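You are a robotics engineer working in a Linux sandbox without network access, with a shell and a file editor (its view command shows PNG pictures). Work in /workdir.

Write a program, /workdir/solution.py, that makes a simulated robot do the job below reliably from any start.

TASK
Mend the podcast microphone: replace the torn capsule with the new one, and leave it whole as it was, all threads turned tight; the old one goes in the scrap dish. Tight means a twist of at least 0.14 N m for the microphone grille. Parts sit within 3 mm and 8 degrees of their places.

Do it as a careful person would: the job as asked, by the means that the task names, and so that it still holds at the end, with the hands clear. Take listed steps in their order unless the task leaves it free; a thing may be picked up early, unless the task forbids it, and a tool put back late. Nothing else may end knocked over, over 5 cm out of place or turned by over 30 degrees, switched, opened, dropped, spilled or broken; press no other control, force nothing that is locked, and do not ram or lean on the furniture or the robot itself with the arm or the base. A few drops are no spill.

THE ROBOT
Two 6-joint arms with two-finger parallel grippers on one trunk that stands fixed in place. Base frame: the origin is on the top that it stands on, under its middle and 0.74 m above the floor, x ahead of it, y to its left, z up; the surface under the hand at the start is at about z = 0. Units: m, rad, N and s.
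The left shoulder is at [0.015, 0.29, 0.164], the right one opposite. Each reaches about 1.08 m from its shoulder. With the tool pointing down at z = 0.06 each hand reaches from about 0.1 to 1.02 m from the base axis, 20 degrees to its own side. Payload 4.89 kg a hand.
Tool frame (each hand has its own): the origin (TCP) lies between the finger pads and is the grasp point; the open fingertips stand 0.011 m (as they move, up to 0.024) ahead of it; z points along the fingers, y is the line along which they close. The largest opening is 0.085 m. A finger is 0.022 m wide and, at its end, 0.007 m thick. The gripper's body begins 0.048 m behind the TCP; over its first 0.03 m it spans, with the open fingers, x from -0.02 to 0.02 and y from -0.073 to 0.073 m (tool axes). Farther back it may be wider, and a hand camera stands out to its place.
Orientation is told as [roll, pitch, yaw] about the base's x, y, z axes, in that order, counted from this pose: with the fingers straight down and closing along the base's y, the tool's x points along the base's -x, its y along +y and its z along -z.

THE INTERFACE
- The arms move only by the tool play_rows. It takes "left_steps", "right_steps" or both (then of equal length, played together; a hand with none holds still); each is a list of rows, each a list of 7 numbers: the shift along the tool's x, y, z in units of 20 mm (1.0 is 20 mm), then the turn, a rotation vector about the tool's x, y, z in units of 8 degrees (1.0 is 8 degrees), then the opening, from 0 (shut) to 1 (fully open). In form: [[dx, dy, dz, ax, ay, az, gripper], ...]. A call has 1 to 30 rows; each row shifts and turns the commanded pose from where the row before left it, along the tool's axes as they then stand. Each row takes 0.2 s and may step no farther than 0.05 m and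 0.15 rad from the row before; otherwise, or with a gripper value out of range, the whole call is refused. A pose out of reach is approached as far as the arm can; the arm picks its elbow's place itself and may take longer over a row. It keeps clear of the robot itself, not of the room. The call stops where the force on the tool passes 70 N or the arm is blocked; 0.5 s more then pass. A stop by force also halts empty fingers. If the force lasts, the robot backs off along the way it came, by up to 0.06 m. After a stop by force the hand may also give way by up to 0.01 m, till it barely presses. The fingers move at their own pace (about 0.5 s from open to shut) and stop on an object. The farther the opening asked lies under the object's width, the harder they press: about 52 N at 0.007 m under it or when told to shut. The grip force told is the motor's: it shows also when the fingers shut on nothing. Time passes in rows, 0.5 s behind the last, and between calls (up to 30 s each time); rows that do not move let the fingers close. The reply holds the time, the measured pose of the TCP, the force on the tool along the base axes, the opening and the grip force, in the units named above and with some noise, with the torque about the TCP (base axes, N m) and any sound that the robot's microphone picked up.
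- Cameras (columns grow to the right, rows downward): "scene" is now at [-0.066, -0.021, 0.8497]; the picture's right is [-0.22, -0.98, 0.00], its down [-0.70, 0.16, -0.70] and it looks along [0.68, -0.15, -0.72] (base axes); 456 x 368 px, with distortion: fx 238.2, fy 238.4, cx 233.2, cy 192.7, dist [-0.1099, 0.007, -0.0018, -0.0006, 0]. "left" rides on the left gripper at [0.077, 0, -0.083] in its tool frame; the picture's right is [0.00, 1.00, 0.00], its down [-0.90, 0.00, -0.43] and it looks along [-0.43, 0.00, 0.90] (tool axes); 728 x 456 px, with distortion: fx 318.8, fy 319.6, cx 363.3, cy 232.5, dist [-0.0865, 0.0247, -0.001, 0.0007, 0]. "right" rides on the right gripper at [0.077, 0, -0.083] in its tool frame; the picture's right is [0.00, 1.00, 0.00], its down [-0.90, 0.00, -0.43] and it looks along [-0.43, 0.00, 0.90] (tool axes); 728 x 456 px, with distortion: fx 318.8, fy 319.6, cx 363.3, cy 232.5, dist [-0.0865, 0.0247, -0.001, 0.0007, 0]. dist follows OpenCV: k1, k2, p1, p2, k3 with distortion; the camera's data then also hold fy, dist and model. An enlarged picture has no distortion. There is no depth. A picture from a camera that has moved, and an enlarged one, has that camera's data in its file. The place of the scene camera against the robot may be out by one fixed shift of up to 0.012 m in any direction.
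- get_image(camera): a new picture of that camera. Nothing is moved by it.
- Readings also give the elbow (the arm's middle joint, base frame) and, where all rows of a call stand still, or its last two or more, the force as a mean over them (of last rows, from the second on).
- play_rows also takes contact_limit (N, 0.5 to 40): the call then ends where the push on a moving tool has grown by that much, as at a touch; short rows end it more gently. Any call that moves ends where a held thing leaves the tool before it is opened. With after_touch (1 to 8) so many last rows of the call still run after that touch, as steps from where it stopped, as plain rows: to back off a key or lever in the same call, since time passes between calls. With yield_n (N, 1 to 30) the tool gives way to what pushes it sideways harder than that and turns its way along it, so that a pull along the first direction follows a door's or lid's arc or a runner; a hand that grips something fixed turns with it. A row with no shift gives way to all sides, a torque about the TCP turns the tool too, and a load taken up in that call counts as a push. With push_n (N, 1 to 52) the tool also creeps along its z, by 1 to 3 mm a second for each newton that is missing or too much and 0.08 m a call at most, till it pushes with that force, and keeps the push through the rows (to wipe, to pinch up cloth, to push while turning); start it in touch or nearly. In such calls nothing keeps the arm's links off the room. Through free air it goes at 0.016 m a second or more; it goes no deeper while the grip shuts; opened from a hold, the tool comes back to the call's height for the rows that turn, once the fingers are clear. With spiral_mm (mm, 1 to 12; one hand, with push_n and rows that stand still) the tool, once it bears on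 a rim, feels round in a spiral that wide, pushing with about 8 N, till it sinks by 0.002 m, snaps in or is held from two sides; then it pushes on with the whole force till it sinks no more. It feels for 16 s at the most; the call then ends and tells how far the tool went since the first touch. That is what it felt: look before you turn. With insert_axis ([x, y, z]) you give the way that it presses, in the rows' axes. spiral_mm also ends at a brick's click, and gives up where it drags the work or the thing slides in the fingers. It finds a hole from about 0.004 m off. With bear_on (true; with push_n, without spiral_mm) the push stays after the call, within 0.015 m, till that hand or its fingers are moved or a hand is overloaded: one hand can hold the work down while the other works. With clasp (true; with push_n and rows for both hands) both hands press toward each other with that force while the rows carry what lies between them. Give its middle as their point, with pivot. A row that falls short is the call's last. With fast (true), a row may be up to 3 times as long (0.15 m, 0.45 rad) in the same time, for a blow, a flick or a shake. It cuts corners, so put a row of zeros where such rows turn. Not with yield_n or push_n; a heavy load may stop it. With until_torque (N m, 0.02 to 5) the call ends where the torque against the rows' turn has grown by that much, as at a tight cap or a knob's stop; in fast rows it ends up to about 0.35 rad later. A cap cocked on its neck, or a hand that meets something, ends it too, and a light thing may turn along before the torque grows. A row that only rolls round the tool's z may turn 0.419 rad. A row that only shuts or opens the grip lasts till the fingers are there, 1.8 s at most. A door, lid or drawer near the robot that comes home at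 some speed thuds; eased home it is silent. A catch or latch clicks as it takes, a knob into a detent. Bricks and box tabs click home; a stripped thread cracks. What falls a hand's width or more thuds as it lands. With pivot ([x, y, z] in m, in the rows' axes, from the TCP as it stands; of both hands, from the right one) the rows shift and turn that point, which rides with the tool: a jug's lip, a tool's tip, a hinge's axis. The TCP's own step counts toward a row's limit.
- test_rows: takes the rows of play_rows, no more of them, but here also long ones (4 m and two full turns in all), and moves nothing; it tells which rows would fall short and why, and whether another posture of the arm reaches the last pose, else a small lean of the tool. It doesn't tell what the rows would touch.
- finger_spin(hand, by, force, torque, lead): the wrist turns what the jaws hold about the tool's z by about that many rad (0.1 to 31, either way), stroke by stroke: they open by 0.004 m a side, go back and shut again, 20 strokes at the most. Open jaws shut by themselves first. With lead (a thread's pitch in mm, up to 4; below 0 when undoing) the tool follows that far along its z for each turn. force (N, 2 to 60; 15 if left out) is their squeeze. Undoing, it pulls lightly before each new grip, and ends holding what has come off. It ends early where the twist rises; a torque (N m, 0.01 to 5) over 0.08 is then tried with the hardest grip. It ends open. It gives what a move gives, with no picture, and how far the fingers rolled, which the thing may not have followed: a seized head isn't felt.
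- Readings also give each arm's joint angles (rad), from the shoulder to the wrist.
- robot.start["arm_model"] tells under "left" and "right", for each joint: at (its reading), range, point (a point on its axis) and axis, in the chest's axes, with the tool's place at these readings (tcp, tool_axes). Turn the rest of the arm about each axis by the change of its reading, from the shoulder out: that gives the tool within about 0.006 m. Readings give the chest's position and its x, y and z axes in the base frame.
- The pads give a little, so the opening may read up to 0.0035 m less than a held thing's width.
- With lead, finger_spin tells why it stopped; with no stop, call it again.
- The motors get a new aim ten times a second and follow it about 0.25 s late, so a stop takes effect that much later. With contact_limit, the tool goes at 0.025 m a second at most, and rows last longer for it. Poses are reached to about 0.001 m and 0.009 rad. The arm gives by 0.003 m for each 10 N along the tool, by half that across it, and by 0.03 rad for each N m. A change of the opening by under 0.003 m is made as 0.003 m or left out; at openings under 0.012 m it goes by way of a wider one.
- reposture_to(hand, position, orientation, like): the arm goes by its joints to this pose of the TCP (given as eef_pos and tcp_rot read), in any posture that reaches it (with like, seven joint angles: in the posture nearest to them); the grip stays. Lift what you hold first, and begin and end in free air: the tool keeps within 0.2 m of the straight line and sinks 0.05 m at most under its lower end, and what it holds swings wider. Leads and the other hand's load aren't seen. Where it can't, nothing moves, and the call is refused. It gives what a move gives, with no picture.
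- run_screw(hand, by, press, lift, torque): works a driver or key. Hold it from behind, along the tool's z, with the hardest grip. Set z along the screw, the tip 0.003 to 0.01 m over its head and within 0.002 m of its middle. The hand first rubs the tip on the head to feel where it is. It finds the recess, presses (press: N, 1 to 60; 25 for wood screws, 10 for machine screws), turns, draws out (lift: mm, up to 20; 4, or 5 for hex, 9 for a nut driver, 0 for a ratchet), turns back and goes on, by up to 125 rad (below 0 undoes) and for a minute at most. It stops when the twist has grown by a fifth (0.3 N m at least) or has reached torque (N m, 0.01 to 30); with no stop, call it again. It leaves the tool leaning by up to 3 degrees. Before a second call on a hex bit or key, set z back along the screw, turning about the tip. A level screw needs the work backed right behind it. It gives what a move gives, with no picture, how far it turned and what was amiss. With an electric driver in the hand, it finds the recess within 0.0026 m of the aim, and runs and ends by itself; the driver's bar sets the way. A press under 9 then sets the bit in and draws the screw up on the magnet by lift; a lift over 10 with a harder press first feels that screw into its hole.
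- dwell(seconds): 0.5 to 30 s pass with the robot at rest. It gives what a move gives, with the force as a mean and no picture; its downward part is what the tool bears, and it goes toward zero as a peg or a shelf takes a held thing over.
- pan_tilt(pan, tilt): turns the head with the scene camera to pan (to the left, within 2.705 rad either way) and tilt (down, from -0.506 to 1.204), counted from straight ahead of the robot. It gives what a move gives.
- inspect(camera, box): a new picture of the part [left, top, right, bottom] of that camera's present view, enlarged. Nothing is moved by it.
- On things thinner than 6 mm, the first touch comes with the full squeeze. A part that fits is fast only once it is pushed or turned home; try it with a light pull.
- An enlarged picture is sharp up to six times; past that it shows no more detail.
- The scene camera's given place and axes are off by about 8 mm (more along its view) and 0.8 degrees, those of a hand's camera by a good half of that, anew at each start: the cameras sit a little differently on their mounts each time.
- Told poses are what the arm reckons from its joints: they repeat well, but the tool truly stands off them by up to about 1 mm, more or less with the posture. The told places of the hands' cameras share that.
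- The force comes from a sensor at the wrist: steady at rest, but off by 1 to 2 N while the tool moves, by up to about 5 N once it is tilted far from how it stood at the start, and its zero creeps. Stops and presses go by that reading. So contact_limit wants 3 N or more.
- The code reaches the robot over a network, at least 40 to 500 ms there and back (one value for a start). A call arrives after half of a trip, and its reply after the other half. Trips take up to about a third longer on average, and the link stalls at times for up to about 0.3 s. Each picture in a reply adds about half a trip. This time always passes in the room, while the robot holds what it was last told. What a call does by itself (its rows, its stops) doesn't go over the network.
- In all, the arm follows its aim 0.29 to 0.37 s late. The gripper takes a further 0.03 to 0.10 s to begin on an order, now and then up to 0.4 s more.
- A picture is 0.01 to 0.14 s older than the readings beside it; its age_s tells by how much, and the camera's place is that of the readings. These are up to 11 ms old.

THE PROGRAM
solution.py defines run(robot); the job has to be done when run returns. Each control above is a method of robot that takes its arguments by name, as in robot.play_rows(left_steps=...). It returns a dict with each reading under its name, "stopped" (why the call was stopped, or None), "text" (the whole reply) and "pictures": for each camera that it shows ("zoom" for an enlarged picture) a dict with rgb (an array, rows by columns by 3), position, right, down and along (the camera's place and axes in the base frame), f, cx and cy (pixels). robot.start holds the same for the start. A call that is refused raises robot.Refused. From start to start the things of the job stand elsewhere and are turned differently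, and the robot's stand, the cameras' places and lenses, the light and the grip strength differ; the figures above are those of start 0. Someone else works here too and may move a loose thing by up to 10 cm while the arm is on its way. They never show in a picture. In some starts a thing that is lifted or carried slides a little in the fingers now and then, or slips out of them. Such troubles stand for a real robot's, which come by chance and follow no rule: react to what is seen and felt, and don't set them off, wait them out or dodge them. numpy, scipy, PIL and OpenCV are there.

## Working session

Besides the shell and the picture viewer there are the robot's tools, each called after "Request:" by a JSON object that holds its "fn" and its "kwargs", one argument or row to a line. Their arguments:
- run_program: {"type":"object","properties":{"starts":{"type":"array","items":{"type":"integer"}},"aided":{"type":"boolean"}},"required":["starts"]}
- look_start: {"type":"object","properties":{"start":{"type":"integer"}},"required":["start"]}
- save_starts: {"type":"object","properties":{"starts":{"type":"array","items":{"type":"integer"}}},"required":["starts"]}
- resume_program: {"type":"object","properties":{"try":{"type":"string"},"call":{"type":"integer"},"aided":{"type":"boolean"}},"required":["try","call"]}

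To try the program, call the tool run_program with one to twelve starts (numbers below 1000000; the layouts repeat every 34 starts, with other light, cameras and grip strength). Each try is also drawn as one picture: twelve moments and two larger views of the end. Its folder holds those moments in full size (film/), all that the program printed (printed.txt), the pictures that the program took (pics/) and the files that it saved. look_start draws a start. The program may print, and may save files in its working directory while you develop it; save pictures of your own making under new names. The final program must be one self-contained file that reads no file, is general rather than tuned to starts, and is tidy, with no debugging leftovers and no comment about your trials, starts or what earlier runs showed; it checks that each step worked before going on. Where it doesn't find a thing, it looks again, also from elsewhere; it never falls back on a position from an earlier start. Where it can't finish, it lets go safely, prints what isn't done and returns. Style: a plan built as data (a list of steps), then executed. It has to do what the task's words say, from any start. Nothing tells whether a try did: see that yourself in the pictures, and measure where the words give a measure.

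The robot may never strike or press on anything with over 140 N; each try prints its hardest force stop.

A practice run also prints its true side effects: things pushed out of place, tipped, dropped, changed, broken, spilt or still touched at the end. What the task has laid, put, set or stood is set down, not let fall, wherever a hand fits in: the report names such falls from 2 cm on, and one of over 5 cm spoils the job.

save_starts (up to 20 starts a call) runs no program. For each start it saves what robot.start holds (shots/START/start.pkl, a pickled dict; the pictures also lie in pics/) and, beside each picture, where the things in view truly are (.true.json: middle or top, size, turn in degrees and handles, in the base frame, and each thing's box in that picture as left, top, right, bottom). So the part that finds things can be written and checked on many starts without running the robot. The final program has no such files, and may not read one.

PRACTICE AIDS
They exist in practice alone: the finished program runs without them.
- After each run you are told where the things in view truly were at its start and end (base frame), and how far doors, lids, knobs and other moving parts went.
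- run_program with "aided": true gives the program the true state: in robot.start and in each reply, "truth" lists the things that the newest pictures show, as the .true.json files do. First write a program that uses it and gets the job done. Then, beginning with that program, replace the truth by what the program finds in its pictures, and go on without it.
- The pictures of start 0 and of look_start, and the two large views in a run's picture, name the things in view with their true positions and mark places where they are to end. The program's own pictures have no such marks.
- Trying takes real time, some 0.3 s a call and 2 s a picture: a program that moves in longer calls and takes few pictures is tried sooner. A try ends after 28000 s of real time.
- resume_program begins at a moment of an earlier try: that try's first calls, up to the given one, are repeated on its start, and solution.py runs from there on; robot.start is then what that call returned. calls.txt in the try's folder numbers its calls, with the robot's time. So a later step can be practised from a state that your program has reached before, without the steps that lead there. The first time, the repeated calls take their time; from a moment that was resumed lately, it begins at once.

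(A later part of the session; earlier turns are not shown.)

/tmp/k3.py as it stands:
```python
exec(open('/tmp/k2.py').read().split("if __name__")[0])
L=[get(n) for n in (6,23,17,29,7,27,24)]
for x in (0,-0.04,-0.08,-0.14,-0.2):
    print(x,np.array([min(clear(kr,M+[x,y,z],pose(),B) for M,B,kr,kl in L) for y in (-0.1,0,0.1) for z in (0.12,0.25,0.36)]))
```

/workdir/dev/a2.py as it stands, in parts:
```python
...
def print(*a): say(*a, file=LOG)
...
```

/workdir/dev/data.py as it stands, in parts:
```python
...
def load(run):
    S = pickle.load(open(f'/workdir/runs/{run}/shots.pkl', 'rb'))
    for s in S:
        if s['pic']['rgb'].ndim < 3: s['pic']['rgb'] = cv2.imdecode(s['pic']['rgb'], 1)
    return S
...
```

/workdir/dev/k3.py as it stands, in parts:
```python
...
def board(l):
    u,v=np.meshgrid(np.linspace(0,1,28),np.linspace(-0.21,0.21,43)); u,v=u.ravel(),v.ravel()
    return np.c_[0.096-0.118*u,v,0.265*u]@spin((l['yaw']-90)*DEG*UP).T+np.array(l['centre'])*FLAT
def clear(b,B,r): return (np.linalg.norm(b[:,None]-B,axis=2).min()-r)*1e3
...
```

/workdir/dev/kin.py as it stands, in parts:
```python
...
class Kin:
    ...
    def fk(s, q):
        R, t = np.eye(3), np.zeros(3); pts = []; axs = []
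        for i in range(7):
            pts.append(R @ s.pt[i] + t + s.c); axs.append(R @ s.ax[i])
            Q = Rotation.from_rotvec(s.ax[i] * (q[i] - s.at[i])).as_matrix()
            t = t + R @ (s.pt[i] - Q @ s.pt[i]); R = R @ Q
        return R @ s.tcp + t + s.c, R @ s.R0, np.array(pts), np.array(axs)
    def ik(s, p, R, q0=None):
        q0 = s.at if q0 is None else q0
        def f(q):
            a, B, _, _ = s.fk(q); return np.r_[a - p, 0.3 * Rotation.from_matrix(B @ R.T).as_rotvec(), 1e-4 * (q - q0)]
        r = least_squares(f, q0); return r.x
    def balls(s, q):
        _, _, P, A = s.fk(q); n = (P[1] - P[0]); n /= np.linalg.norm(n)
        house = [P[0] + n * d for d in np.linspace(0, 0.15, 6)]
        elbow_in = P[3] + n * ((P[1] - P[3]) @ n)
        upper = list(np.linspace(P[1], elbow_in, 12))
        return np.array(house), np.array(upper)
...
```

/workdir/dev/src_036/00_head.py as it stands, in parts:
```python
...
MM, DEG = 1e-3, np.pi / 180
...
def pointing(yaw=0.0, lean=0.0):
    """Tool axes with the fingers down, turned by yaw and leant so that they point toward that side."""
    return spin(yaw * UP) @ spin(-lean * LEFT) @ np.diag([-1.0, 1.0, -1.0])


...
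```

Request:
{"fn": "run_program", "kwargs": {
  "starts": [58,59,104,110,121,133],
  "aided": true
}}

```text
start 58: the program ran to its end; ended at 915 s after 535 calls; force stops 0; side effects: none; picture: runs/043_start58/film.png
truly, at the start (base frame, m): foam windscreen middle [0.54, -0.065, 0.164], turned 90.0 degrees; new capsule middle [0.57, 0.135, 0.045], turned 90.0 degrees; microphone grille middle [0.54, -0.065, 0.153], turned 90.0 degrees; scrap dish top [0.56, -0.265, 0.014], turned 90.0 degrees; podcast microphone middle [0.54, -0.065, 0.074], turned 90.0 degrees; scrap dish middle [0.56, -0.265, 0.021], turned 90.0 degrees; podcast microphone tray middle [0.47, -0.065, 0.016], turned 90.0 degrees; microphone leaflet middle [0.182, 0.019, 0.133], turned 91.0 degrees
truly, at the end (base frame, m): inner pop screen middle [0.54, -0.066, 0.153], turned -56.0 degrees; foam windscreen middle [0.397, -0.171, 0.042], turned 169.0 degrees; new capsule middle [0.57, 0.135, 0.045], turned 90.0 degrees; microphone grille middle [0.396, -0.071, 0.043], turned 11.0 degrees; scrap dish top [0.56, -0.265, 0.014], turned 90.0 degrees; podcast microphone tray middle [0.47, -0.065, 0.016], turned 90.0 degrees; podcast microphone middle [0.54, -0.065, 0.074], turned 91.0 degrees; scrap dish middle [0.56, -0.265, 0.021], turned 90.0 degrees; microphone leaflet middle [0.184, 0.019, 0.133], turned 91.0 degrees
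truly, parts that move: reel deck zero button slides from 0 (shut) to 2 (open) mm: -0 at the start, -0 to -0 on the way, -0 at the end
KNOCKED pop screen ([-170.0, 182.0, 19.0], 90)
   -> True 95 s, tilt 0
KNOCKED pop screen ([-186.0, 128.0, 19.0], 90)
   -> True 93 s, tilt 1
KNOCKED grille ([-117.0, -69.0, 23.0], 90)
   -> True 137 s, tilt 0
Setback in the step "park": the grille has left the fingers.
KNOCKED grille ([-80.0, 94.0, 24.0], 90)
   -> True 102 s, tilt 0
KNOCKED foam ([-103.0, -77.0, 32.0], 0)
   -> True 18 s, tilt 0

start 59: the program ran to its end; ended at 357 s after 227 calls; force stops 0; side effects: mic leaflet is still touched; picture: runs/043_start59/film.png
truly, at the start (base frame, m): foam windscreen middle [0.59, 0.035, 0.164], turned 90.0 degrees; new capsule middle [0.62, 0.235, 0.045], turned 90.0 degrees; microphone grille middle [0.59, 0.035, 0.153], turned 90.0 degrees; scrap dish top [0.61, -0.165, 0.014], turned 90.0 degrees; scrap dish middle [0.61, -0.165, 0.021], turned 90.0 degrees; reel deck zero button middle [0.592, -0.625, 0.154], slid to -0.0 (shut 0.0, open 0.002); reel deck stop button middle [0.634, -0.625, 0.154], slid to -0.0 (shut 0.0, open 0.002); podcast microphone middle [0.59, 0.035, 0.074], turned 90.0 degrees; reel deck play button middle [0.676, -0.625, 0.154], slid to -0.0 (shut 0.0, open 0.002)
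truly, at the end (base frame, m): inner pop screen middle [0.446, 0.18, 0.029], turned 180.0 degrees; foam windscreen middle [0.446, -0.07, 0.042], turned 91.0 degrees; new capsule middle [0.62, 0.235, 0.045], turned 90.0 degrees; microphone grille middle [0.447, 0.03, 0.043], turned 65.0 degrees; torn capsule middle [0.591, 0.034, 0.151], turned 91.0 degrees; scrap dish top [0.61, -0.165, 0.014], turned 90.0 degrees; podcast microphone middle [0.591, 0.034, 0.074], turned 91.0 degrees; podcast microphone tray middle [0.52, 0.035, 0.016], turned 90.0 degrees; microphone leaflet middle [0.187, 0.023, 0.133], turned 91.0 degrees
truly, parts that move: reel deck zero button slides from 0 (shut) to 2 (open) mm: -0 at the start, -0 to -0 on the way, -0 at the end; reel deck stop button slides from 0 (shut) to 2 (open) mm: -0 at the start, -0 to -0 on the way, -0 at the end; reel deck play button slides from 0 (shut) to 2 (open) mm: -0 at the start, -0 to -0 on the way, -0 at the end
KNOCKED pop screen ([-109.0, 121.0, 19.0], 90)
Setback in the step "get": the right hand met something on its way.
Setback in the step "get": the right hand met something on its way.
Setback in the step "get": the right hand met something on its way.
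Setback in the step "get": the right hand met something on its way.
Setback in the step "get": the right hand cannot reach its place.
Setback in the step "get": the right hand met something on its way.
Setback in the step "get": the right hand met something on its way.
Setback in the step "get": the right hand cannot reach its place.
Setback in the step "get": the right hand met something on its way.
Setback in the step "get": the right hand met something on its way.
   -> False 124 s, tilt 90

start 104: the program ran to its end; ended at 876 s after 601 calls; force stops 0; side effects: none; picture: runs/043_start104/film.png
truly, at the start (base frame, m): foam windscreen middle [0.59, -0.015, 0.164], turned 90.0 degrees; new capsule middle [0.62, 0.185, 0.045], turned 90.0 degrees; microphone grille middle [0.59, -0.015, 0.153], turned 90.0 degrees; scrap dish top [0.61, -0.215, 0.014], turned 90.0 degrees; podcast microphone middle [0.59, -0.015, 0.074], turned 90.0 degrees; scrap dish middle [0.61, -0.215, 0.021], turned 90.0 degrees; podcast microphone tray middle [0.52, -0.015, 0.016], turned 90.0 degrees
truly, at the end (base frame, m): inner pop screen middle [0.592, -0.015, 0.153], turned 56.0 degrees; foam windscreen middle [0.447, -0.12, 0.042], turned 90.0 degrees; new capsule middle [0.62, 0.185, 0.045], turned 90.0 degrees; microphone grille middle [0.499, -0.022, 0.04], turned 93.0 degrees; scrap dish top [0.61, -0.215, 0.014], turned 90.0 degrees; podcast microphone middle [0.592, -0.015, 0.074], turned 90.0 degrees; podcast microphone tray middle [0.52, -0.015, 0.016], turned 90.0 degrees; scrap dish middle [0.61, -0.215, 0.021], turned 90.0 degrees; microphone leaflet middle [0.205, -0.073, 0.133], turned 99.0 degrees
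KNOCKED pop screen ([-185.0, 98.0, 19.0], 90)
   -> True 80 s, tilt 0
KNOCKED pop screen ([-107.0, 127.0, 19.0], 90)
   -> True 83 s, tilt 0
KNOCKED grille ([-106.0, 89.0, 24.0], 90)
   -> True 77 s, tilt 0
KNOCKED grille ([-95.0, -6.0, 30.0], 78)
Setback in the step "get": the grille is not where it was.
Setback in the step "get": the grille is not where it was.
Setback in the step "get": the grille is not to be seen.
Setback in the step "get": the grille is not to be seen.
Setback in the step "get": the grille is not to be seen.
Setback in the step "get": the grille is not to be seen.
Setback in the step "get": the grille is not to be seen.
Setback in the step "get": the grille is not to be seen.
Setback in the step "get": the grille is not to be seen.
Setback in the step "get": the grille is not to be seen.
   -> False 293 s, tilt 78

start 110: the program ran to its end; ended at 875 s after 618 calls; force stops 0; side effects: none; picture: runs/043_start110/film.png
truly, at the start (base frame, m): foam windscreen middle [0.59, -0.015, 0.164], turned 90.0 degrees; new capsule middle [0.62, 0.185, 0.045], turned 90.0 degrees; microphone grille middle [0.59, -0.015, 0.153], turned 90.0 degrees; scrap dish top [0.61, -0.215, 0.014], turned 90.0 degrees; scrap dish middle [0.61, -0.215, 0.021], turned 90.0 degrees; podcast microphone middle [0.59, -0.015, 0.074], turned 90.0 degrees; podcast microphone tray middle [0.52, -0.015, 0.016], turned 90.0 degrees; microphone leaflet middle [0.218, -0.081, 0.133], turned 90.0 degrees
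truly, at the end (base frame, m): inner pop screen middle [0.59, -0.016, 0.153], turned 79.0 degrees; foam windscreen middle [0.445, -0.121, 0.042], turned -11.0 degrees; new capsule middle [0.62, 0.185, 0.045], turned 90.0 degrees; microphone grille middle [0.444, -0.01, 0.043], turned 35.0 degrees; scrap dish top [0.61, -0.215, 0.014], turned 90.0 degrees; podcast microphone tray middle [0.52, -0.015, 0.016], turned 90.0 degrees; podcast microphone middle [0.59, -0.016, 0.074], turned 91.0 degrees; scrap dish middle [0.61, -0.215, 0.021], turned 90.0 degrees; microphone leaflet middle [0.218, -0.081, 0.133], turned 90.0 degrees
KNOCKED pop screen ([-104.0, 155.0, 19.0], 90)
   -> True 84 s, tilt 1
KNOCKED pop screen ([-191.0, 145.0, 19.0], 90)
   -> True 76 s, tilt 0
KNOCKED grille ([-195.0, -31.0, 24.0], 90)
   -> True 77 s, tilt 0
KNOCKED grille ([-110.0, -59.0, 24.0], 90)
Setback in the step "get": the grille is not where it was.
Setback in the step "get": the grille is not where it was.
Setback in the step "get": the grille is not to be seen.
   -> True 201 s, tilt 0
KNOCKED foam ([-244.0, -108.0, 31.0], 21)
Setback in the step "get": the foam has left the fingers.
   -> True 52 s, tilt 0

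start 121: the program ran to its end; ended at 1128 s after 721 calls; force stops 1, the hardest at 70 N; side effects: none; picture: runs/043_start121/film.png
truly, at the start (base frame, m): foam windscreen middle [0.59, -0.015, 0.164], turned 90.0 degrees; new capsule middle [0.62, 0.185, 0.045], turned 90.0 degrees; microphone grille middle [0.59, -0.015, 0.153], turned 90.0 degrees; scrap dish top [0.61, -0.215, 0.014], turned 90.0 degrees; scrap dish middle [0.61, -0.215, 0.021], turned 90.0 degrees; podcast microphone middle [0.59, -0.015, 0.074], turned 90.0 degrees
truly, at the end (base frame, m): inner pop screen middle [0.591, -0.015, 0.153], turned -168.0 degrees; foam windscreen middle [0.448, -0.121, 0.042], turned -65.0 degrees; new capsule middle [0.62, 0.185, 0.045], turned 90.0 degrees; microphone grille middle [0.446, -0.02, 0.043], turned -34.0 degrees; scrap dish top [0.61, -0.215, 0.014], turned 90.0 degrees; podcast microphone tray middle [0.52, -0.015, 0.016], turned 90.0 degrees; podcast microphone middle [0.592, -0.016, 0.074], turned 91.0 degrees; scrap dish middle [0.61, -0.215, 0.021], turned 90.0 degrees; microphone leaflet middle [0.2, -0.067, 0.133], turned 88.0 degrees
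KNOCKED pop screen ([-190.0, 154.0, 19.0], 90)
   -> True 86 s, tilt 0
KNOCKED pop screen ([-150.0, 93.0, 19.0], 90)
   -> True 86 s, tilt 0
KNOCKED grille ([-101.0, -41.0, 24.0], 90)
Setback in the step "get": the grille has left the fingers.
Setback in the step "get": the grille is not where it was.
Setback in the step "get": the grille is not to be seen.
Setback in the step "get": the grille is not to be seen.
Setback in the step "get": the grille is not to be seen.
Setback in the step "get": the grille is not to be seen.
Setback in the step "get": the grille is not to be seen.
Setback in the step "get": the grille is not where it was.
   -> True 398 s, tilt 0
KNOCKED grille ([-95.0, -70.0, 24.0], 90)
   -> True 126 s, tilt 0
KNOCKED foam ([-192.0, -79.0, 32.0], 0)
   -> True 15 s, tilt 0

start 133: the program ran to its end; ended at 1049 s after 719 calls; force stops 0; side effects: none; picture: runs/043_start133/film.png
truly, at the start (base frame, m): foam windscreen middle [0.59, -0.115, 0.164], turned 90.0 degrees; new capsule middle [0.62, 0.085, 0.045], turned 90.0 degrees; microphone grille middle [0.59, -0.115, 0.153], turned 90.0 degrees; scrap dish top [0.61, -0.315, 0.014], turned 90.0 degrees; scrap dish middle [0.61, -0.315, 0.021], turned 90.0 degrees; podcast microphone middle [0.59, -0.115, 0.074], turned 90.0 degrees; reel deck stop button middle [0.634, -0.775, 0.154], slid to -0.0 (shut 0.0, open 0.002); podcast microphone tray middle [0.52, -0.115, 0.016], turned 90.0 degrees; reel deck play button middle [0.676, -0.775, 0.154], slid to -0.0 (shut 0.0, open 0.002); reel deck wind button middle [0.718, -0.775, 0.154], slid to -0.0 (shut 0.0, open 0.002)
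truly, at the end (base frame, m): inner pop screen middle [0.59, -0.115, 0.153], turned -33.0 degrees; foam windscreen middle [0.348, -0.108, 0.044], turned 75.0 degrees; new capsule middle [0.62, 0.085, 0.045], turned 90.0 degrees; microphone grille middle [0.454, -0.09, 0.043], turned -56.0 degrees; scrap dish top [0.61, -0.315, 0.014], turned 90.0 degrees; podcast microphone middle [0.59, -0.116, 0.074], turned 91.0 degrees; podcast microphone tray middle [0.52, -0.115, 0.016], turned 90.0 degrees; scrap dish middle [0.61, -0.315, 0.021], turned 90.0 degrees; microphone leaflet middle [0.239, -0.202, 0.133], turned 91.0 degrees
truly, parts that move: reel deck stop button slides from 0 (shut) to 2 (open) mm: -0 at the start, -0 to -0 on the way, -0 at the end; reel deck play button slides from 0 (shut) to 2 (open) mm: -0 at the start, -0 to -0 on the way, -0 at the end; reel deck wind button slides from 0 (shut) to 2 (open) mm: -0 at the start, -0 to -0 on the way, -0 at the end
KNOCKED pop screen ([-170.0, 182.0, 19.0], 90)
   -> True 80 s, tilt 0
KNOCKED pop screen ([-187.0, 181.0, 19.0], 90)
   -> True 77 s, tilt 0
KNOCKED grille ([-108.0, -37.0, 24.0], 90)
Setback in the step "get": the foam is not where it was.
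   -> True 127 s, tilt 0
KNOCKED grille ([-115.0, 65.0, 24.0], 90)
   -> True 79 s, tilt 0
KNOCKED foam ([-241.0, 8.0, 34.0], 35)
Setback in the step "get": the foam is not where it was.
Setback in the step "get": the foam is not to be seen.
Setback in the step "get": the foam is not to be seen.
Setback in the step "get": the foam is not to be seen.
Setback in the step "get": the foam is not to be seen.
Setback in the step "get": the foam is not to be seen.
Setback in the step "get": the foam is not to be seen.
Setback in the step "get": the foam is not to be seen.
Setback in the step "get": the foam is not to be seen.
Setback in the step "get": the foam is not to be seen.
   -> False 297 s, tilt 35
```

```bash
cd /workdir; (OMP_NUM_THREADS=1 timeout 560 python3 dev/replay.py 043_start59 &  OMP_NUM_THREADS=1 timeout 560 python3 dev/replay.py 043_start121; wait); grep -n "KNOCKED" /tmp/log_043_start59.txt; awk '/KNOCKED/{f=1} f' /tmp/log_043_start59.txt | cut -c1-230 | head -40
```

```text
156:!! KNOCKED pop screen ([-109.0, 121.0, 19.0], 90)
!! KNOCKED pop screen ([-109.0, 121.0, 19.0], 90)
== pick_up pop screen t232.4
   . #148 t233.5 r n2 [0.4445, 0.1795, 0.2224] [0.002, -0.003, 0.002] F [0.7, 0.6, 0.4] Tz 0.02 w 0.0564 g 0.1  
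   . #149 t234.7 r n2 [0.4443, 0.1795, 0.2215] [0.002, -0.003, 0.002] F [0.1, 0.1, 0.5] Tz 0.01 w 0.0564 g 0.1  
  > confirm ov[34] pop screen ag [0.28] err [-25.1   9.6   6.0] yaw -0.5/-32 tilt 0.0/90
  > discover ov[35] pop screen ag [0.48] err [ 0.0 -2.8  6.0] yaw 0.0/-32 tilt 0.0/90
  > confirm ov[36] pop screen ag [0.35] err [-0.5 -3.3  6.0] yaw 0.0/-32 tilt 0.0/90
  > discover ov[37] pop screen ag [0.69] err [ 0.2 -0.1 -0.0] yaw -31.4/-32 tilt 90.0/90
  > confirm ov[38] pop screen ag [0.91] err [ 0.4  0.2 -0.0] yaw -32.0/-32 tilt 90.0/90
  > confirm ov[39] grille ag [0.65] err [-0.8  0.3 -0.0] yaw 176.1/-25 tilt 0.0/0
  > confirm ov[40] foam ag [0.82] err [-0.3 -0.3 -0.0] yaw 0.4/1 tilt 0.0/0
  > confirm ov[41] dish ag [0.74] err [-4.0  2.5 -0.0] yaw 0.3/0 tilt 0.0/0
   . #153 t242.3 r n19 [0.4936, 0.1491, 0.2215] [0.003, -0.003, 2.585] F [-0.4, 0.2, -0.1] Tz 0.02 w 0.0564 g 0.1  
   . #154 t243.4 r n2 [0.4934, 0.149, 0.2224] [-0.003, 0.004, 2.575] F [-0.7, -0.5, -0.9] Tz 0.02 w 0.0564 g 0.1  
   . #155 t245.4 r n6 [0.4938, 0.1492, 0.1008] [-0.003, 0.004, 2.575] F [-0.3, -0.5, -0.6] Tz 0.01 w 0.0564 g 0.1  
   . #156 t246.6 r n2 [0.4926, 0.1491, 0.1009] [0.003, -0.003, 2.583] F [0.0, 0.1, 0.0] Tz 0.02 w 0.0564 g 0.2  
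  > confirm ov[42] pop screen ag [0.94] err [ 0.0  0.4 -0.0] yaw -32.1/-32 tilt 90.0/90
   . #158 t250.3 r n13 [0.4924, 0.1489, 0.0413] [0.003, -0.003, 2.583] F [-0.6, -0.5, 0.2] Tz 0.03 w 0.0564 g 0.0  
   . #159 t251.6 r n1 [0.4923, 0.1488, 0.0416] [0.002, -0.003, 2.583] F [-0.35, -0.39, 0.63] Tz 0.01 w 0.0377 g 17.8  
   . #160 t252.8 r n2 [0.4929, 0.149, 0.0612] [0.003, -0.003, 2.583] F [-0.7, -0.3, -1.4] Tz 0.01 w 0.0377 g 17.5  
== park pop screen t252.8
   . #161 t254.9 r n7 [0.4932, 0.1492, 0.2444] [0.003, -0.003, 2.583] F [-0.1, 0.0, -0.4] Tz 0.0 w 0.0377 g 17.9  
   . #162 t261.6 r n30 [0.447, 0.2166, 0.2442] [-0.002, 0.003, -1.571] F [-0.1, -0.9, -0.8] Tz 0.02 w 0.0377 g 17.5  
   . #163 t262.8 r n2 [0.4466, 0.2176, 0.2435] [-0.002, 0.003, -1.571] F [0.5, -0.3, -1.4] Tz 0.02 w 0.0377 g 17.3  
   . #165 t264.0 r n1 [0.4463, 0.1926, 0.2442] [0.0, 0.002, -1.571] F [0.5, 0.3, -0.2] Tz 0.0 w 0.0377 g 17.2  
   . #166 t266.1 r n7 [0.4466, 0.1917, 0.0715] [0.0, -0.001, -1.571] F [-0.8, -0.4, 0.2] Tz 0.02 w 0.0377 g 17.8  
   . #167 t267.2 r n2 [0.4461, 0.1925, 0.0723] [0.0, -0.001, -1.571] F [0.0, -0.1, 0.1] Tz 0.0 w 0.0377 g 17.5  
   . #168 t269.6 r n7 [0.4461, 0.1926, 0.0415] [0.0, -0.001, -1.571] F [-0.9, 0.5, 1.1] Tz 0.0 w 0.0377 g 17.7  row 7 (right hand): the force on the tool changed by as much as 
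   . #169 t270.7 r n1 [0.4461, 0.1926, 0.0414] [0.0, -0.001, -1.571] F [-0.81, 0.3, 0.6] Tz 0.0 w 0.066 g 0.0  
  > confirm ov[43] pop screen ag [0.88] err [ 0.1 -0.0  0.0] yaw 90.0/90 tilt 89.9/90
   . #171 t272.5 r n3 [0.4465, 0.1926, 0.1114] [0.0, -0.001, -1.571] F [-0.5, -0.1, -0.9] Tz 0.0 w 0.066 g 0.1  
  > confirm ov[44] pop screen ag [0.92] err [0.3 0.1 0.0] yaw 90.0/90 tilt 89.9/90
== pick_up pop screen t272.5
   . #173 t276.1 r n12 [0.4465, 0.1928, 0.2222] [0.0, -0.002, 0.005] F [0.2, -0.1, -0.1] Tz -0.01 w 0.0559 g 0.1  
  > confirm ov[45] pop screen ag [0.78] err [0.0 0.3 0.0] yaw 90.3/90 tilt 89.9/90
  > confirm ov[46] grille ag [0.7] err [-0.7 -0.0 -0.0] yaw 176.1/-25 tilt 0.0/0
  > confirm ov[47] foam ag [0.81] err [-0.1 -0.4 -0.0] yaw 0.4/1 tilt 0.0/0
  > confirm ov[48] dish ag [0.74] err [-2.1  2.1 -0.0] yaw 0.1/0 tilt 0.0/0
   . #175 t280.3 r n17 [0.4465, 0.2321, 0.2268] [0.014, -0.541, -1.412] F [-1.2, -0.1, -1.3] Tz 0.12 w 0.0559 g 0.0  row 17 (right hand): the arm was blocked (upper arm on something
!! Setback in the step "get": the right hand met something on its way.
```

View /workdir/runs/043_start59/film.png

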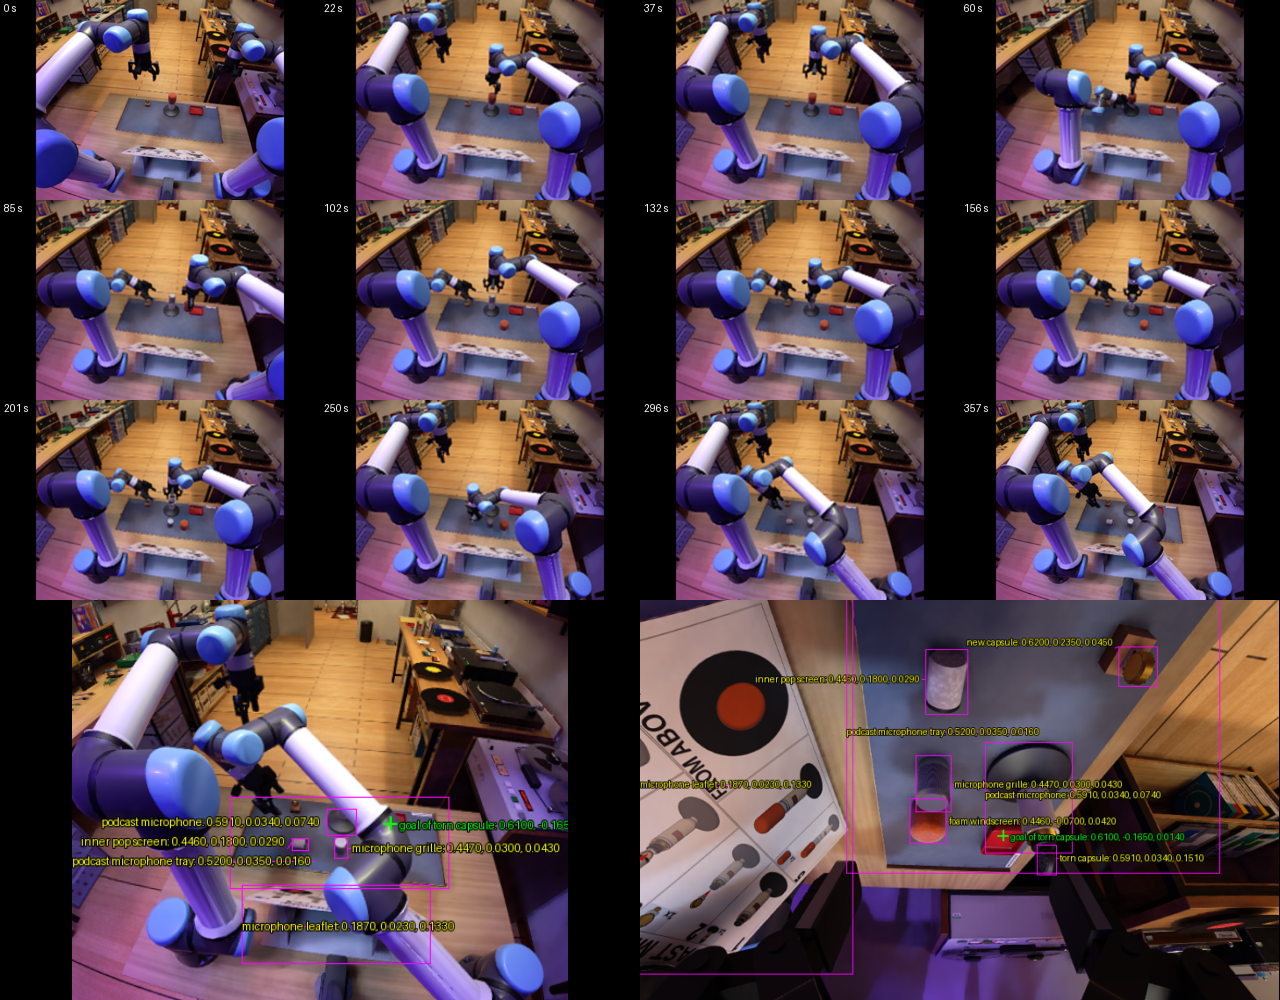

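```bash
cd /workdir; python3 - <<'E'
import pickle
start,calls=pickle.load(open('runs/043_start59/rec.pkl','rb'))
print([ (t['centre'],t['size'],t['yaw']) for t in start['truth'] if 'leaflet' in t['name']])
seen=None
for i,(n,k,r) in enumerate(calls,1):
    if n!='play_rows': continue
    L=[(t['centre'],t['yaw']) for t in r['truth'] if 'leaflet' in t['name']]
    if L and L!=seen: print(i,'leaflet',L,'lj',r['left_joint angles'][:2],'rj',r['right_joint angles'][:2]); seen=L
    if 175<=i<=182: print(i,r['right_eef_pos'],r['right_joint angles'],r['right_elbow'],r['stopped'])
E
cat dev/k3.py
```

```text
[]
2 leaflet [([0.183, 0.019, 0.133], 91.0)] lj [-0.113, 0.209] rj [0.567, 0.188]
20 leaflet [([0.187, 0.019, 0.133], 90.0)] lj [-0.162, 0.248] rj [0.511, 0.478]
175 leaflet [([0.187, 0.02, 0.133], 90.0)] lj [-0.112, 0.209] rj [0.974, 1.101]
175 [0.4465, 0.2321, 0.2268] [0.974, 1.101, 0.0, 0.166, 0.864, 1.941, 2.461] [0.2671, -0.1019, 0.356] stopped in row 17 (right hand): the arm was blocked (upper arm on something outside); the commanded pose is now the measured one
176 [0.4462, 0.232, 0.228] [0.974, 1.101, 0.0, 0.164, 0.864, 1.941, 2.461] [0.267, -0.1031, 0.3569] None
177 [0.4457, 0.2321, 0.2391] [0.976, 1.107, 0.0, 0.122, 0.84, 1.941, 2.461] [0.2672, -0.1008, 0.3539] stopped in row 2 (right hand): the arm was blocked (upper arm on something outside); the commanded pose is now the measured one
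178 [0.4926, 0.1499, 0.2224] [0.733, 0.531, 0.0, 1.21, 1.745, 1.569, 0.737] [0.215, -0.2711, 0.5299] None
179 [0.4929, 0.1489, 0.2213] [0.731, 0.536, 0.0, 1.203, 1.733, 1.571, 0.73] [0.2171, -0.2702, 0.529] None
183 leaflet [([0.187, 0.021, 0.133], 90.0)] lj [-0.112, 0.209] rj [0.965, 1.094]
186 leaflet [([0.187, 0.022, 0.133], 90.0)] lj [-0.112, 0.209] rj [0.965, 1.117]
187 leaflet [([0.187, 0.021, 0.133], 90.0)] lj [-0.112, 0.209] rj [0.967, 1.108]
188 leaflet [([0.187, 0.022, 0.133], 90.0)] lj [-0.112, 0.209] rj [0.967, 1.117]
191 leaflet [([0.187, 0.021, 0.133], 90.0)] lj [-0.112, 0.209] rj [0.967, 1.112]
204 leaflet [([0.187, 0.022, 0.133], 91.0)] lj [-0.112, 0.209] rj [0.974, 1.096]
208 leaflet [([0.186, 0.022, 0.133], 91.0)] lj [-0.112, 0.209] rj [0.974, 1.1]
209 leaflet [([0.187, 0.023, 0.133], 91.0)] lj [-0.112, 0.209] rj [0.974, 1.121]
210 leaflet [([0.187, 0.022, 0.133], 91.0)] lj [-0.112, 0.209] rj [0.974, 1.11]
224 leaflet [([0.187, 0.023, 0.133], 91.0)] lj [-0.112, 0.209] rj [0.974, 1.122]
226 leaflet [([0.187, 0.022, 0.133], 91.0)] lj [-0.112, 0.209] rj [0.976, 1.108]
227 leaflet [([0.187, 0.023, 0.133], 91.0)] lj [-0.112, 0.209] rj [0.974, 1.122]
import sys; sys.path.insert(0,'/workdir/dev')
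from kin import *
exec(open('/workdir/src/00_head.py').read())
np.set_printoptions(precision=0,suppress=True,linewidth=200)
L=[layout(n) for n in range(34)]; L=[(s,T) for s,T in L if 'microphone leaflet' in T]
def board(l):
    u,v=np.meshgrid(np.linspace(0,1,28),np.linspace(-0.21,0.21,43)); u,v=u.ravel(),v.ravel()
    return np.c_[0.096-0.118*u,v,0.265*u]@spin((l['yaw']-90)*DEG*UP).T+np.array(l['centre'])*FLAT
def clear(b,B,r): return (np.linalg.norm(b[:,None]-B,axis=2).min()-r)*1e3
def test(tag,off,yaw,lean):
    res=[]
    for s,T in L:
        m=np.array((T.get('podcast microphone') or T.get('foam windscreen'))['centre']); k=Kin(s,'right'); q=k.at
        for f in (0.33,0.66,1): q=k.ik(m*FLAT+off,pointing(f*yaw*DEG,f*lean*DEG),q)
        h,u=k.balls(q); p,R,P,A=k.fk(q); B=board(T['microphone leaflet'])
        fore=np.linspace(P[3],P[4],10); wr=np.vstack([np.linspace(P[4],P[5],4),np.linspace(P[5],P[6],4),np.linspace(P[6],p-0.1*R[:,2],4)])
        res.append([clear(h,B,0.06),clear(u,B,0.055),clear(fore,B,0.045),clear(wr,B,0.045),P[4:,2].min()*1e3,q[0]/DEG,q[5]/DEG,q[6]/DEG,np.linalg.norm(p-m*FLAT-off)*1e3])
    res=np.array(res); print(f'{tag:6s}{np.round(np.array(off)*1e3)} {yaw} {lean}'.ljust(40),res.min(0)[:5],res[:,5:].mean(0),'wrist',((P[4:6]-p)*1e3).round().tolist())
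if __name__=='__main__':
  print('house upper fore wrist lowz | q0 q5 q6 err',len(L))
  test('park',[-0.14,-0.105,0.045],0,0); test('park',[-0.14,0.105,0.045],0,0); test('spare',[0.025,0.2,0.06],0,30); test('dish',[0.02,-0.2,0.04],115,-30)
  for off,yaw in (((-0.11,-0.12),-90),((-0.11,-0.2),-90),((-0.11,-0.2),-70),((-0.11,-0.11),0),((-0.11,0.11),0),((-0.11,0.11),20),((-0.11,0.15),45),((-0.11,0.15),70),((-0.11,0.15),90)):
    test('flip',[*off,0.045],yaw,-70)
```

```bash
cd /workdir; awk '/KNOCKED grille/{f=1} f' /tmp/log_043_start121.txt | cut -c1-200 | head -48
```

```text
!! KNOCKED grille ([-101.0, -41.0, 24.0], 90)
== pick_up grille t501.4
   . #324 t502.6 r n2 [0.451, -0.0217, 0.228] [-0.003, -0.003, 0.0] F [0.2, -1.3, 0.5] Tz -0.03 w 0.0624 g 0.1  
  > confirm ov[102] grille ag [0.14] err [-36.1  26.0   9.0] yaw 179.6/-40 tilt 0.0/90
  > discover ov[103] grille ag [0.4] err [-2.2  0.6  9.0] yaw -0.0/-40 tilt 0.0/90
  > confirm ov[104] grille ag [0.39] err [-2.7 -4.7  9.0] yaw -0.0/-40 tilt 0.0/90
  > discover ov[105] grille ag [0.74] err [ 0.3 -0.4  0.0] yaw -40.9/-40 tilt 90.0/90
  > confirm ov[106] grille ag [0.76] err [ 1.6 -0.5  0.0] yaw -40.5/-40 tilt 90.0/90
  > confirm ov[107] foam ag [0.82] err [ 2.2 -0.6 -0.0] yaw -0.0/1 tilt 0.0/0
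  > confirm ov[108] microphone ag [0.85] err [2.9 0.2 0.0] yaw 3.1/1 tilt 0.0/0
   . #328 t508.0 r n5 [0.4487, -0.1218, 0.2276] [-0.003, -0.003, 0.0] F [0.2, -0.9, 0.0] Tz -0.03 w 0.0764 g 0.0  
   . #329 t509.2 r n2 [0.4499, -0.122, 0.2288] [0.005, -0.004, 0.0] F [0.4, -0.8, 0.0] Tz -0.03 w 0.0764 g 0.0  
  > confirm ov[109] grille ag [0.59] err [ 0.4 -0.4  0.0] yaw -39.9/-40 tilt 90.0/90
  > confirm ov[110] foam ag [0.8] err [ 1.6 -0.1 -0.0] yaw -0.0/1 tilt 0.0/0
  > confirm ov[111] dish ag [0.74] err [ 1.9 -1.3 -0.0] yaw 2.5/0 tilt 0.0/0
   . #331 t511.3 r n5 [0.449, -0.1211, 0.2285] [0.005, -0.003, 0.522] F [0.7, -0.6, -0.4] Tz -0.04 w 0.0764 g 0.0  
   . #332 t512.5 r n2 [0.4493, -0.1211, 0.2275] [-0.002, 0.002, 0.522] F [0.4, -1.2, -0.5] Tz -0.04 w 0.0764 g 0.1  
   . #333 t514.5 r n6 [0.4492, -0.1216, 0.1003] [-0.002, 0.002, 0.522] F [0.4, -1.0, 0.2] Tz -0.03 w 0.0764 g 0.1  
   . #334 t515.7 r n2 [0.4482, -0.1215, 0.1015] [-0.002, 0.002, 0.522] F [0.7, -1.2, 0.4] Tz -0.03 w 0.0764 g 0.1  
  > confirm ov[112] foam ag [0.91] err [ 1.6 -0.1 -0.0] yaw -0.0/1 tilt 0.0/0
   . #336 t519.4 r n13 [0.4485, -0.1213, 0.042] [-0.002, 0.002, 0.522] F [-0.3, -0.6, 0.5] Tz -0.02 w 0.0764 g 0.0  
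   . #337 t520.6 r n1 [0.4484, -0.1213, 0.0422] [-0.002, 0.002, 0.522] F [-0.29, -0.82, 0.79] Tz -0.02 w 0.0572 g 1.5  
   . #338 t521.8 r n2 [0.4483, -0.1213, 0.0616] [-0.002, 0.002, 0.522] F [-0.4, -1.7, -0.4] Tz -0.04 w 0.0572 g 1.9  
== park foam t521.8
   . #339 t524.0 r n7 [0.4481, -0.1214, 0.2509] [-0.002, 0.002, 0.522] F [0.3, -1.4, 0.0] Tz -0.05 w 0.0568 g 1.0  
   . #340 t526.6 r n9 [0.44, -0.1607, 0.2508] [-0.002, 0.004, 1.571] F [0.3, -0.9, 0.1] Tz -0.03 w 0.0568 g 1.2  
   . #341 t527.8 r n2 [0.4399, -0.1616, 0.2508] [-0.002, 0.004, 1.571] F [0.6, -1.1, 0.0] Tz -0.03 w 0.0568 g 0.8  
  > confirm ov[113] dish ag [0.79] err [ 1.6 -1.1 -0.0] yaw 0.3/0 tilt 0.0/0
   . #343 t530.2 r n7 [0.4394, -0.1611, 0.0724] [-0.002, 0.004, 1.571] F [-0.2, -1.7, 0.5] Tz -0.03 w 0.0568 g 1.3  
   . #344 t531.4 r n2 [0.4402, -0.1613, 0.0722] [-0.002, 0.004, 1.571] F [-0.5, -1.5, 0.6] Tz -0.02 w 0.0572 g 1.3  
   . #345 t533.7 r n7 [0.4404, -0.161, 0.0423] [-0.002, 0.004, 1.571] F [0.1, -1.0, 0.8] Tz -0.04 w 0.0572 g 1.1  row 7 (right hand): the force on the tool changed by as much as 
   . #346 t534.9 r n1 [0.4404, -0.161, 0.0424] [-0.002, 0.004, 1.571] F [0.47, -1.01, 0.7] Tz -0.04 w 0.0848 g 0.0  
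  > confirm ov[114] foam ag [0.86] err [ 1.2 -0.4 -0.0] yaw 60.1/60 tilt 0.0/0
   . #348 t536.6 r n3 [0.4403, -0.161, 0.1126] [-0.002, 0.004, 1.571] F [0.3, -1.0, -0.4] Tz -0.04 w 0.0848 g 0.2  
  > confirm ov[115] foam ag [0.9] err [ 1.1 -0.2 -0.0] yaw 60.1/60 tilt 0.0/0
== pick_up grille t536.6
   . #350 t538.5 r n4 [0.4402, -0.1617, 0.2285] [-0.003, -0.005, 1.571] F [0.6, -0.8, -0.4] Tz -0.03 w 0.062 g 0.1  
   . #351 t541.7 r n12 [0.5018, -0.0655, 0.228] [0.004, -0.002, 0.005] F [-0.2, -1.2, 0.2] Tz -0.03 w 0.062 g 0.1  
   . #352 t542.9 r n2 [0.5018, -0.0656, 0.228] [0.003, -0.002, -0.003] F [-0.2, -1.4, 0.4] Tz -0.04 w 0.062 g 0.0  
  > confirm ov[116] grille ag [0.62] err [ 0.6 -0.7  0.0] yaw -40.3/-40 tilt 90.0/90
  > confirm ov[117] foam ag [0.85] err [ 1.2 -1.4 -0.0] yaw 60.1/60 tilt 0.0/0
  > confirm ov[118] microphone ag [0.86] err [ 0.9 -0.2  0.0] yaw 3.1/1 tilt 0.0/0
   . #354 t545.5 r n6 [0.5019, -0.0667, 0.2289] [0.0, 0.004, -0.707] F [-0.2, -1.6, 0.5] Tz -0.05 w 0.062 g 0.1  
   . #355 t546.7 r n2 [0.5018, -0.0655, 0.2279] [0.0, 0.004, -0.707] F [0.1, -1.3, 0.4] Tz -0.02 w 0.062 g 0.0  
   . #356 t548.7 r n6 [0.5022, -0.0654, 0.1057] [0.003, -0.002, -0.707] F [1.0, -1.1, 0.9] Tz -0.03 w 0.062 g 0.0  
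   . #357 t549.9 r n2 [0.5019, -0.0661, 0.1057] [-0.004, -0.007, -0.698] F [0.5, -1.1, 0.1] Tz -0.03 w 0.062 g 0.1  
  > confirm ov[119] grille ag [0.73] err [ 1.6 -0.5  0.0] yaw -40.0/-40 tilt 90.0/90
   . #359 t553.6 r n13 [0.5026, -0.0651, 0.0455] [-0.004, -0.007, -0.698] F [0.1, -1.0, 0.7] Tz -0.02 w 0.062 g 0.0  
```

```bash
cd /workdir; cat > dev/k4.py <<'E'
import sys; sys.path.insert(0,'/workdir/dev')
from k3 import *
import pickle
s59=pickle.load(open('/workdir/runs/043_start59/rec.pkl','rb'))[0]
print(sorted({(round(T['microphone leaflet']['centre'][0],2),round(T['microphone leaflet']['centre'][1],2),(T.get('podcast microphone') or T.get('foam windscreen'))['centre'][0],(T.get('podcast microphone') or T.get('foam windscreen'))['centre'][1]) for s,T in L}))
boards=[board(T['microphone leaflet']) for s,T in L]+[board(dict(centre=[0.183,0.019,0.133],yaw=91))]
k=Kin(s59,'right')
def t(x,y,z,yaw,lean):
    q=k.at
    for f in (0.33,0.66,1): q=k.ik(np.array([x,y,z]),pointing(f*yaw*DEG,f*lean*DEG),q)
    h,u=k.balls(q); p,R,P,A=k.fk(q)
    return f"{min(clear(u,B,0.055) for B in boards):5.0f} (q1 {q[1]:.2f} q3 {q[3]:.2f})"
for x in (0.40,0.45):
  for y in (0.10,0.12,0.135,0.16,0.185):
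    print(x,y,'hover35',t(x,y+0.047,0.227,-90,35),'| low35',t(x,y+0.047,0.09,-90,35),'| grip35',t(x,y+0.01,0.04,-90,35),'| hover0',t(x,y,0.25,-90,0))
print('spare',t(0.59,0.235,0.25,0,30),t(0.62,0.235,0.05,0,30))
E
timeout 500 python3 dev/k4.py
```

```text
[(0.17, -0.01, 0.54, -0.065), (0.18, -0.11, 0.59, -0.065), (0.18, -0.1, 0.54, -0.065), (0.18, 0.02, 0.54, -0.065), (0.19, -0.14, 0.59, -0.065), (0.19, -0.13, 0.59, -0.065), (0.19, -0.11, 0.59, -0.115), (0.2, -0.13, 0.59, -0.015), (0.2, -0.12, 0.59, -0.115), (0.2, -0.07, 0.59, -0.015), (0.21, -0.14, 0.59, -0.015), (0.22, -0.11, 0.59, -0.015), (0.22, -0.09, 0.59, -0.015), (0.24, -0.2, 0.59, -0.115)]
0.4 0.1 hover35    70 (q1 0.76 q3 0.80) | low35    62 (q1 0.82 q3 1.05) | grip35    61 (q1 0.79 q3 1.25) | hover0    94 (q1 0.29 q3 1.48)
0.4 0.12 hover35    64 (q1 0.82 q3 0.69) | low35    57 (q1 0.87 q3 0.96) | grip35    58 (q1 0.83 q3 1.17) | hover0    93 (q1 0.33 q3 1.43)
0.4 0.135 hover35    58 (q1 0.88 q3 0.59) | low35    53 (q1 0.91 q3 0.89) | grip35    55 (q1 0.86 q3 1.11) | hover0    92 (q1 0.36 q3 1.38)
0.4 0.16 hover35    39 (q1 1.00 q3 0.36) | low35    42 (q1 0.98 q3 0.74) | grip35    49 (q1 0.92 q3 1.00) | hover0    90 (q1 0.42 q3 1.31)
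0.4 0.185 hover35    -5 (q1 1.18 q3 0.00) | low35    26 (q1 1.07 q3 0.57) | grip35    41 (q1 0.98 q3 0.87) | hover0    88 (q1 0.47 q3 1.23)
0.45 0.1 hover35    49 (q1 0.84 q3 0.67) | low35    42 (q1 0.88 q3 0.94) | grip35    43 (q1 0.84 q3 1.15) | hover0    80 (q1 0.36 q3 1.39)
0.45 0.12 hover35    39 (q1 0.91 q3 0.53) | low35    35 (q1 0.93 q3 0.84) | grip35    39 (q1 0.88 q3 1.07) | hover0    79 (q1 0.40 q3 1.33)
0.45 0.135 hover35    27 (q1 0.99 q3 0.39) | low35    29 (q1 0.98 q3 0.76) | grip35    35 (q1 0.92 q3 1.00) | hover0    78 (q1 0.43 q3 1.29)
0.45 0.16 hover35   -19 (q1 1.18 q3 0.00) | low35    13 (q1 1.06 q3 0.59) | grip35    26 (q1 0.98 q3 0.88) | hover0    76 (q1 0.48 q3 1.21)
0.45 0.185 hover35   -17 (q1 1.19 q3 0.00) | low35   -14 (q1 1.18 q3 0.36) | grip35    15 (q1 1.05 q3 0.75) | hover0    74 (q1 0.54 q3 1.13)
spare    56 (q1 0.72 q3 1.01)    15 (q1 0.94 q3 1.15)
```

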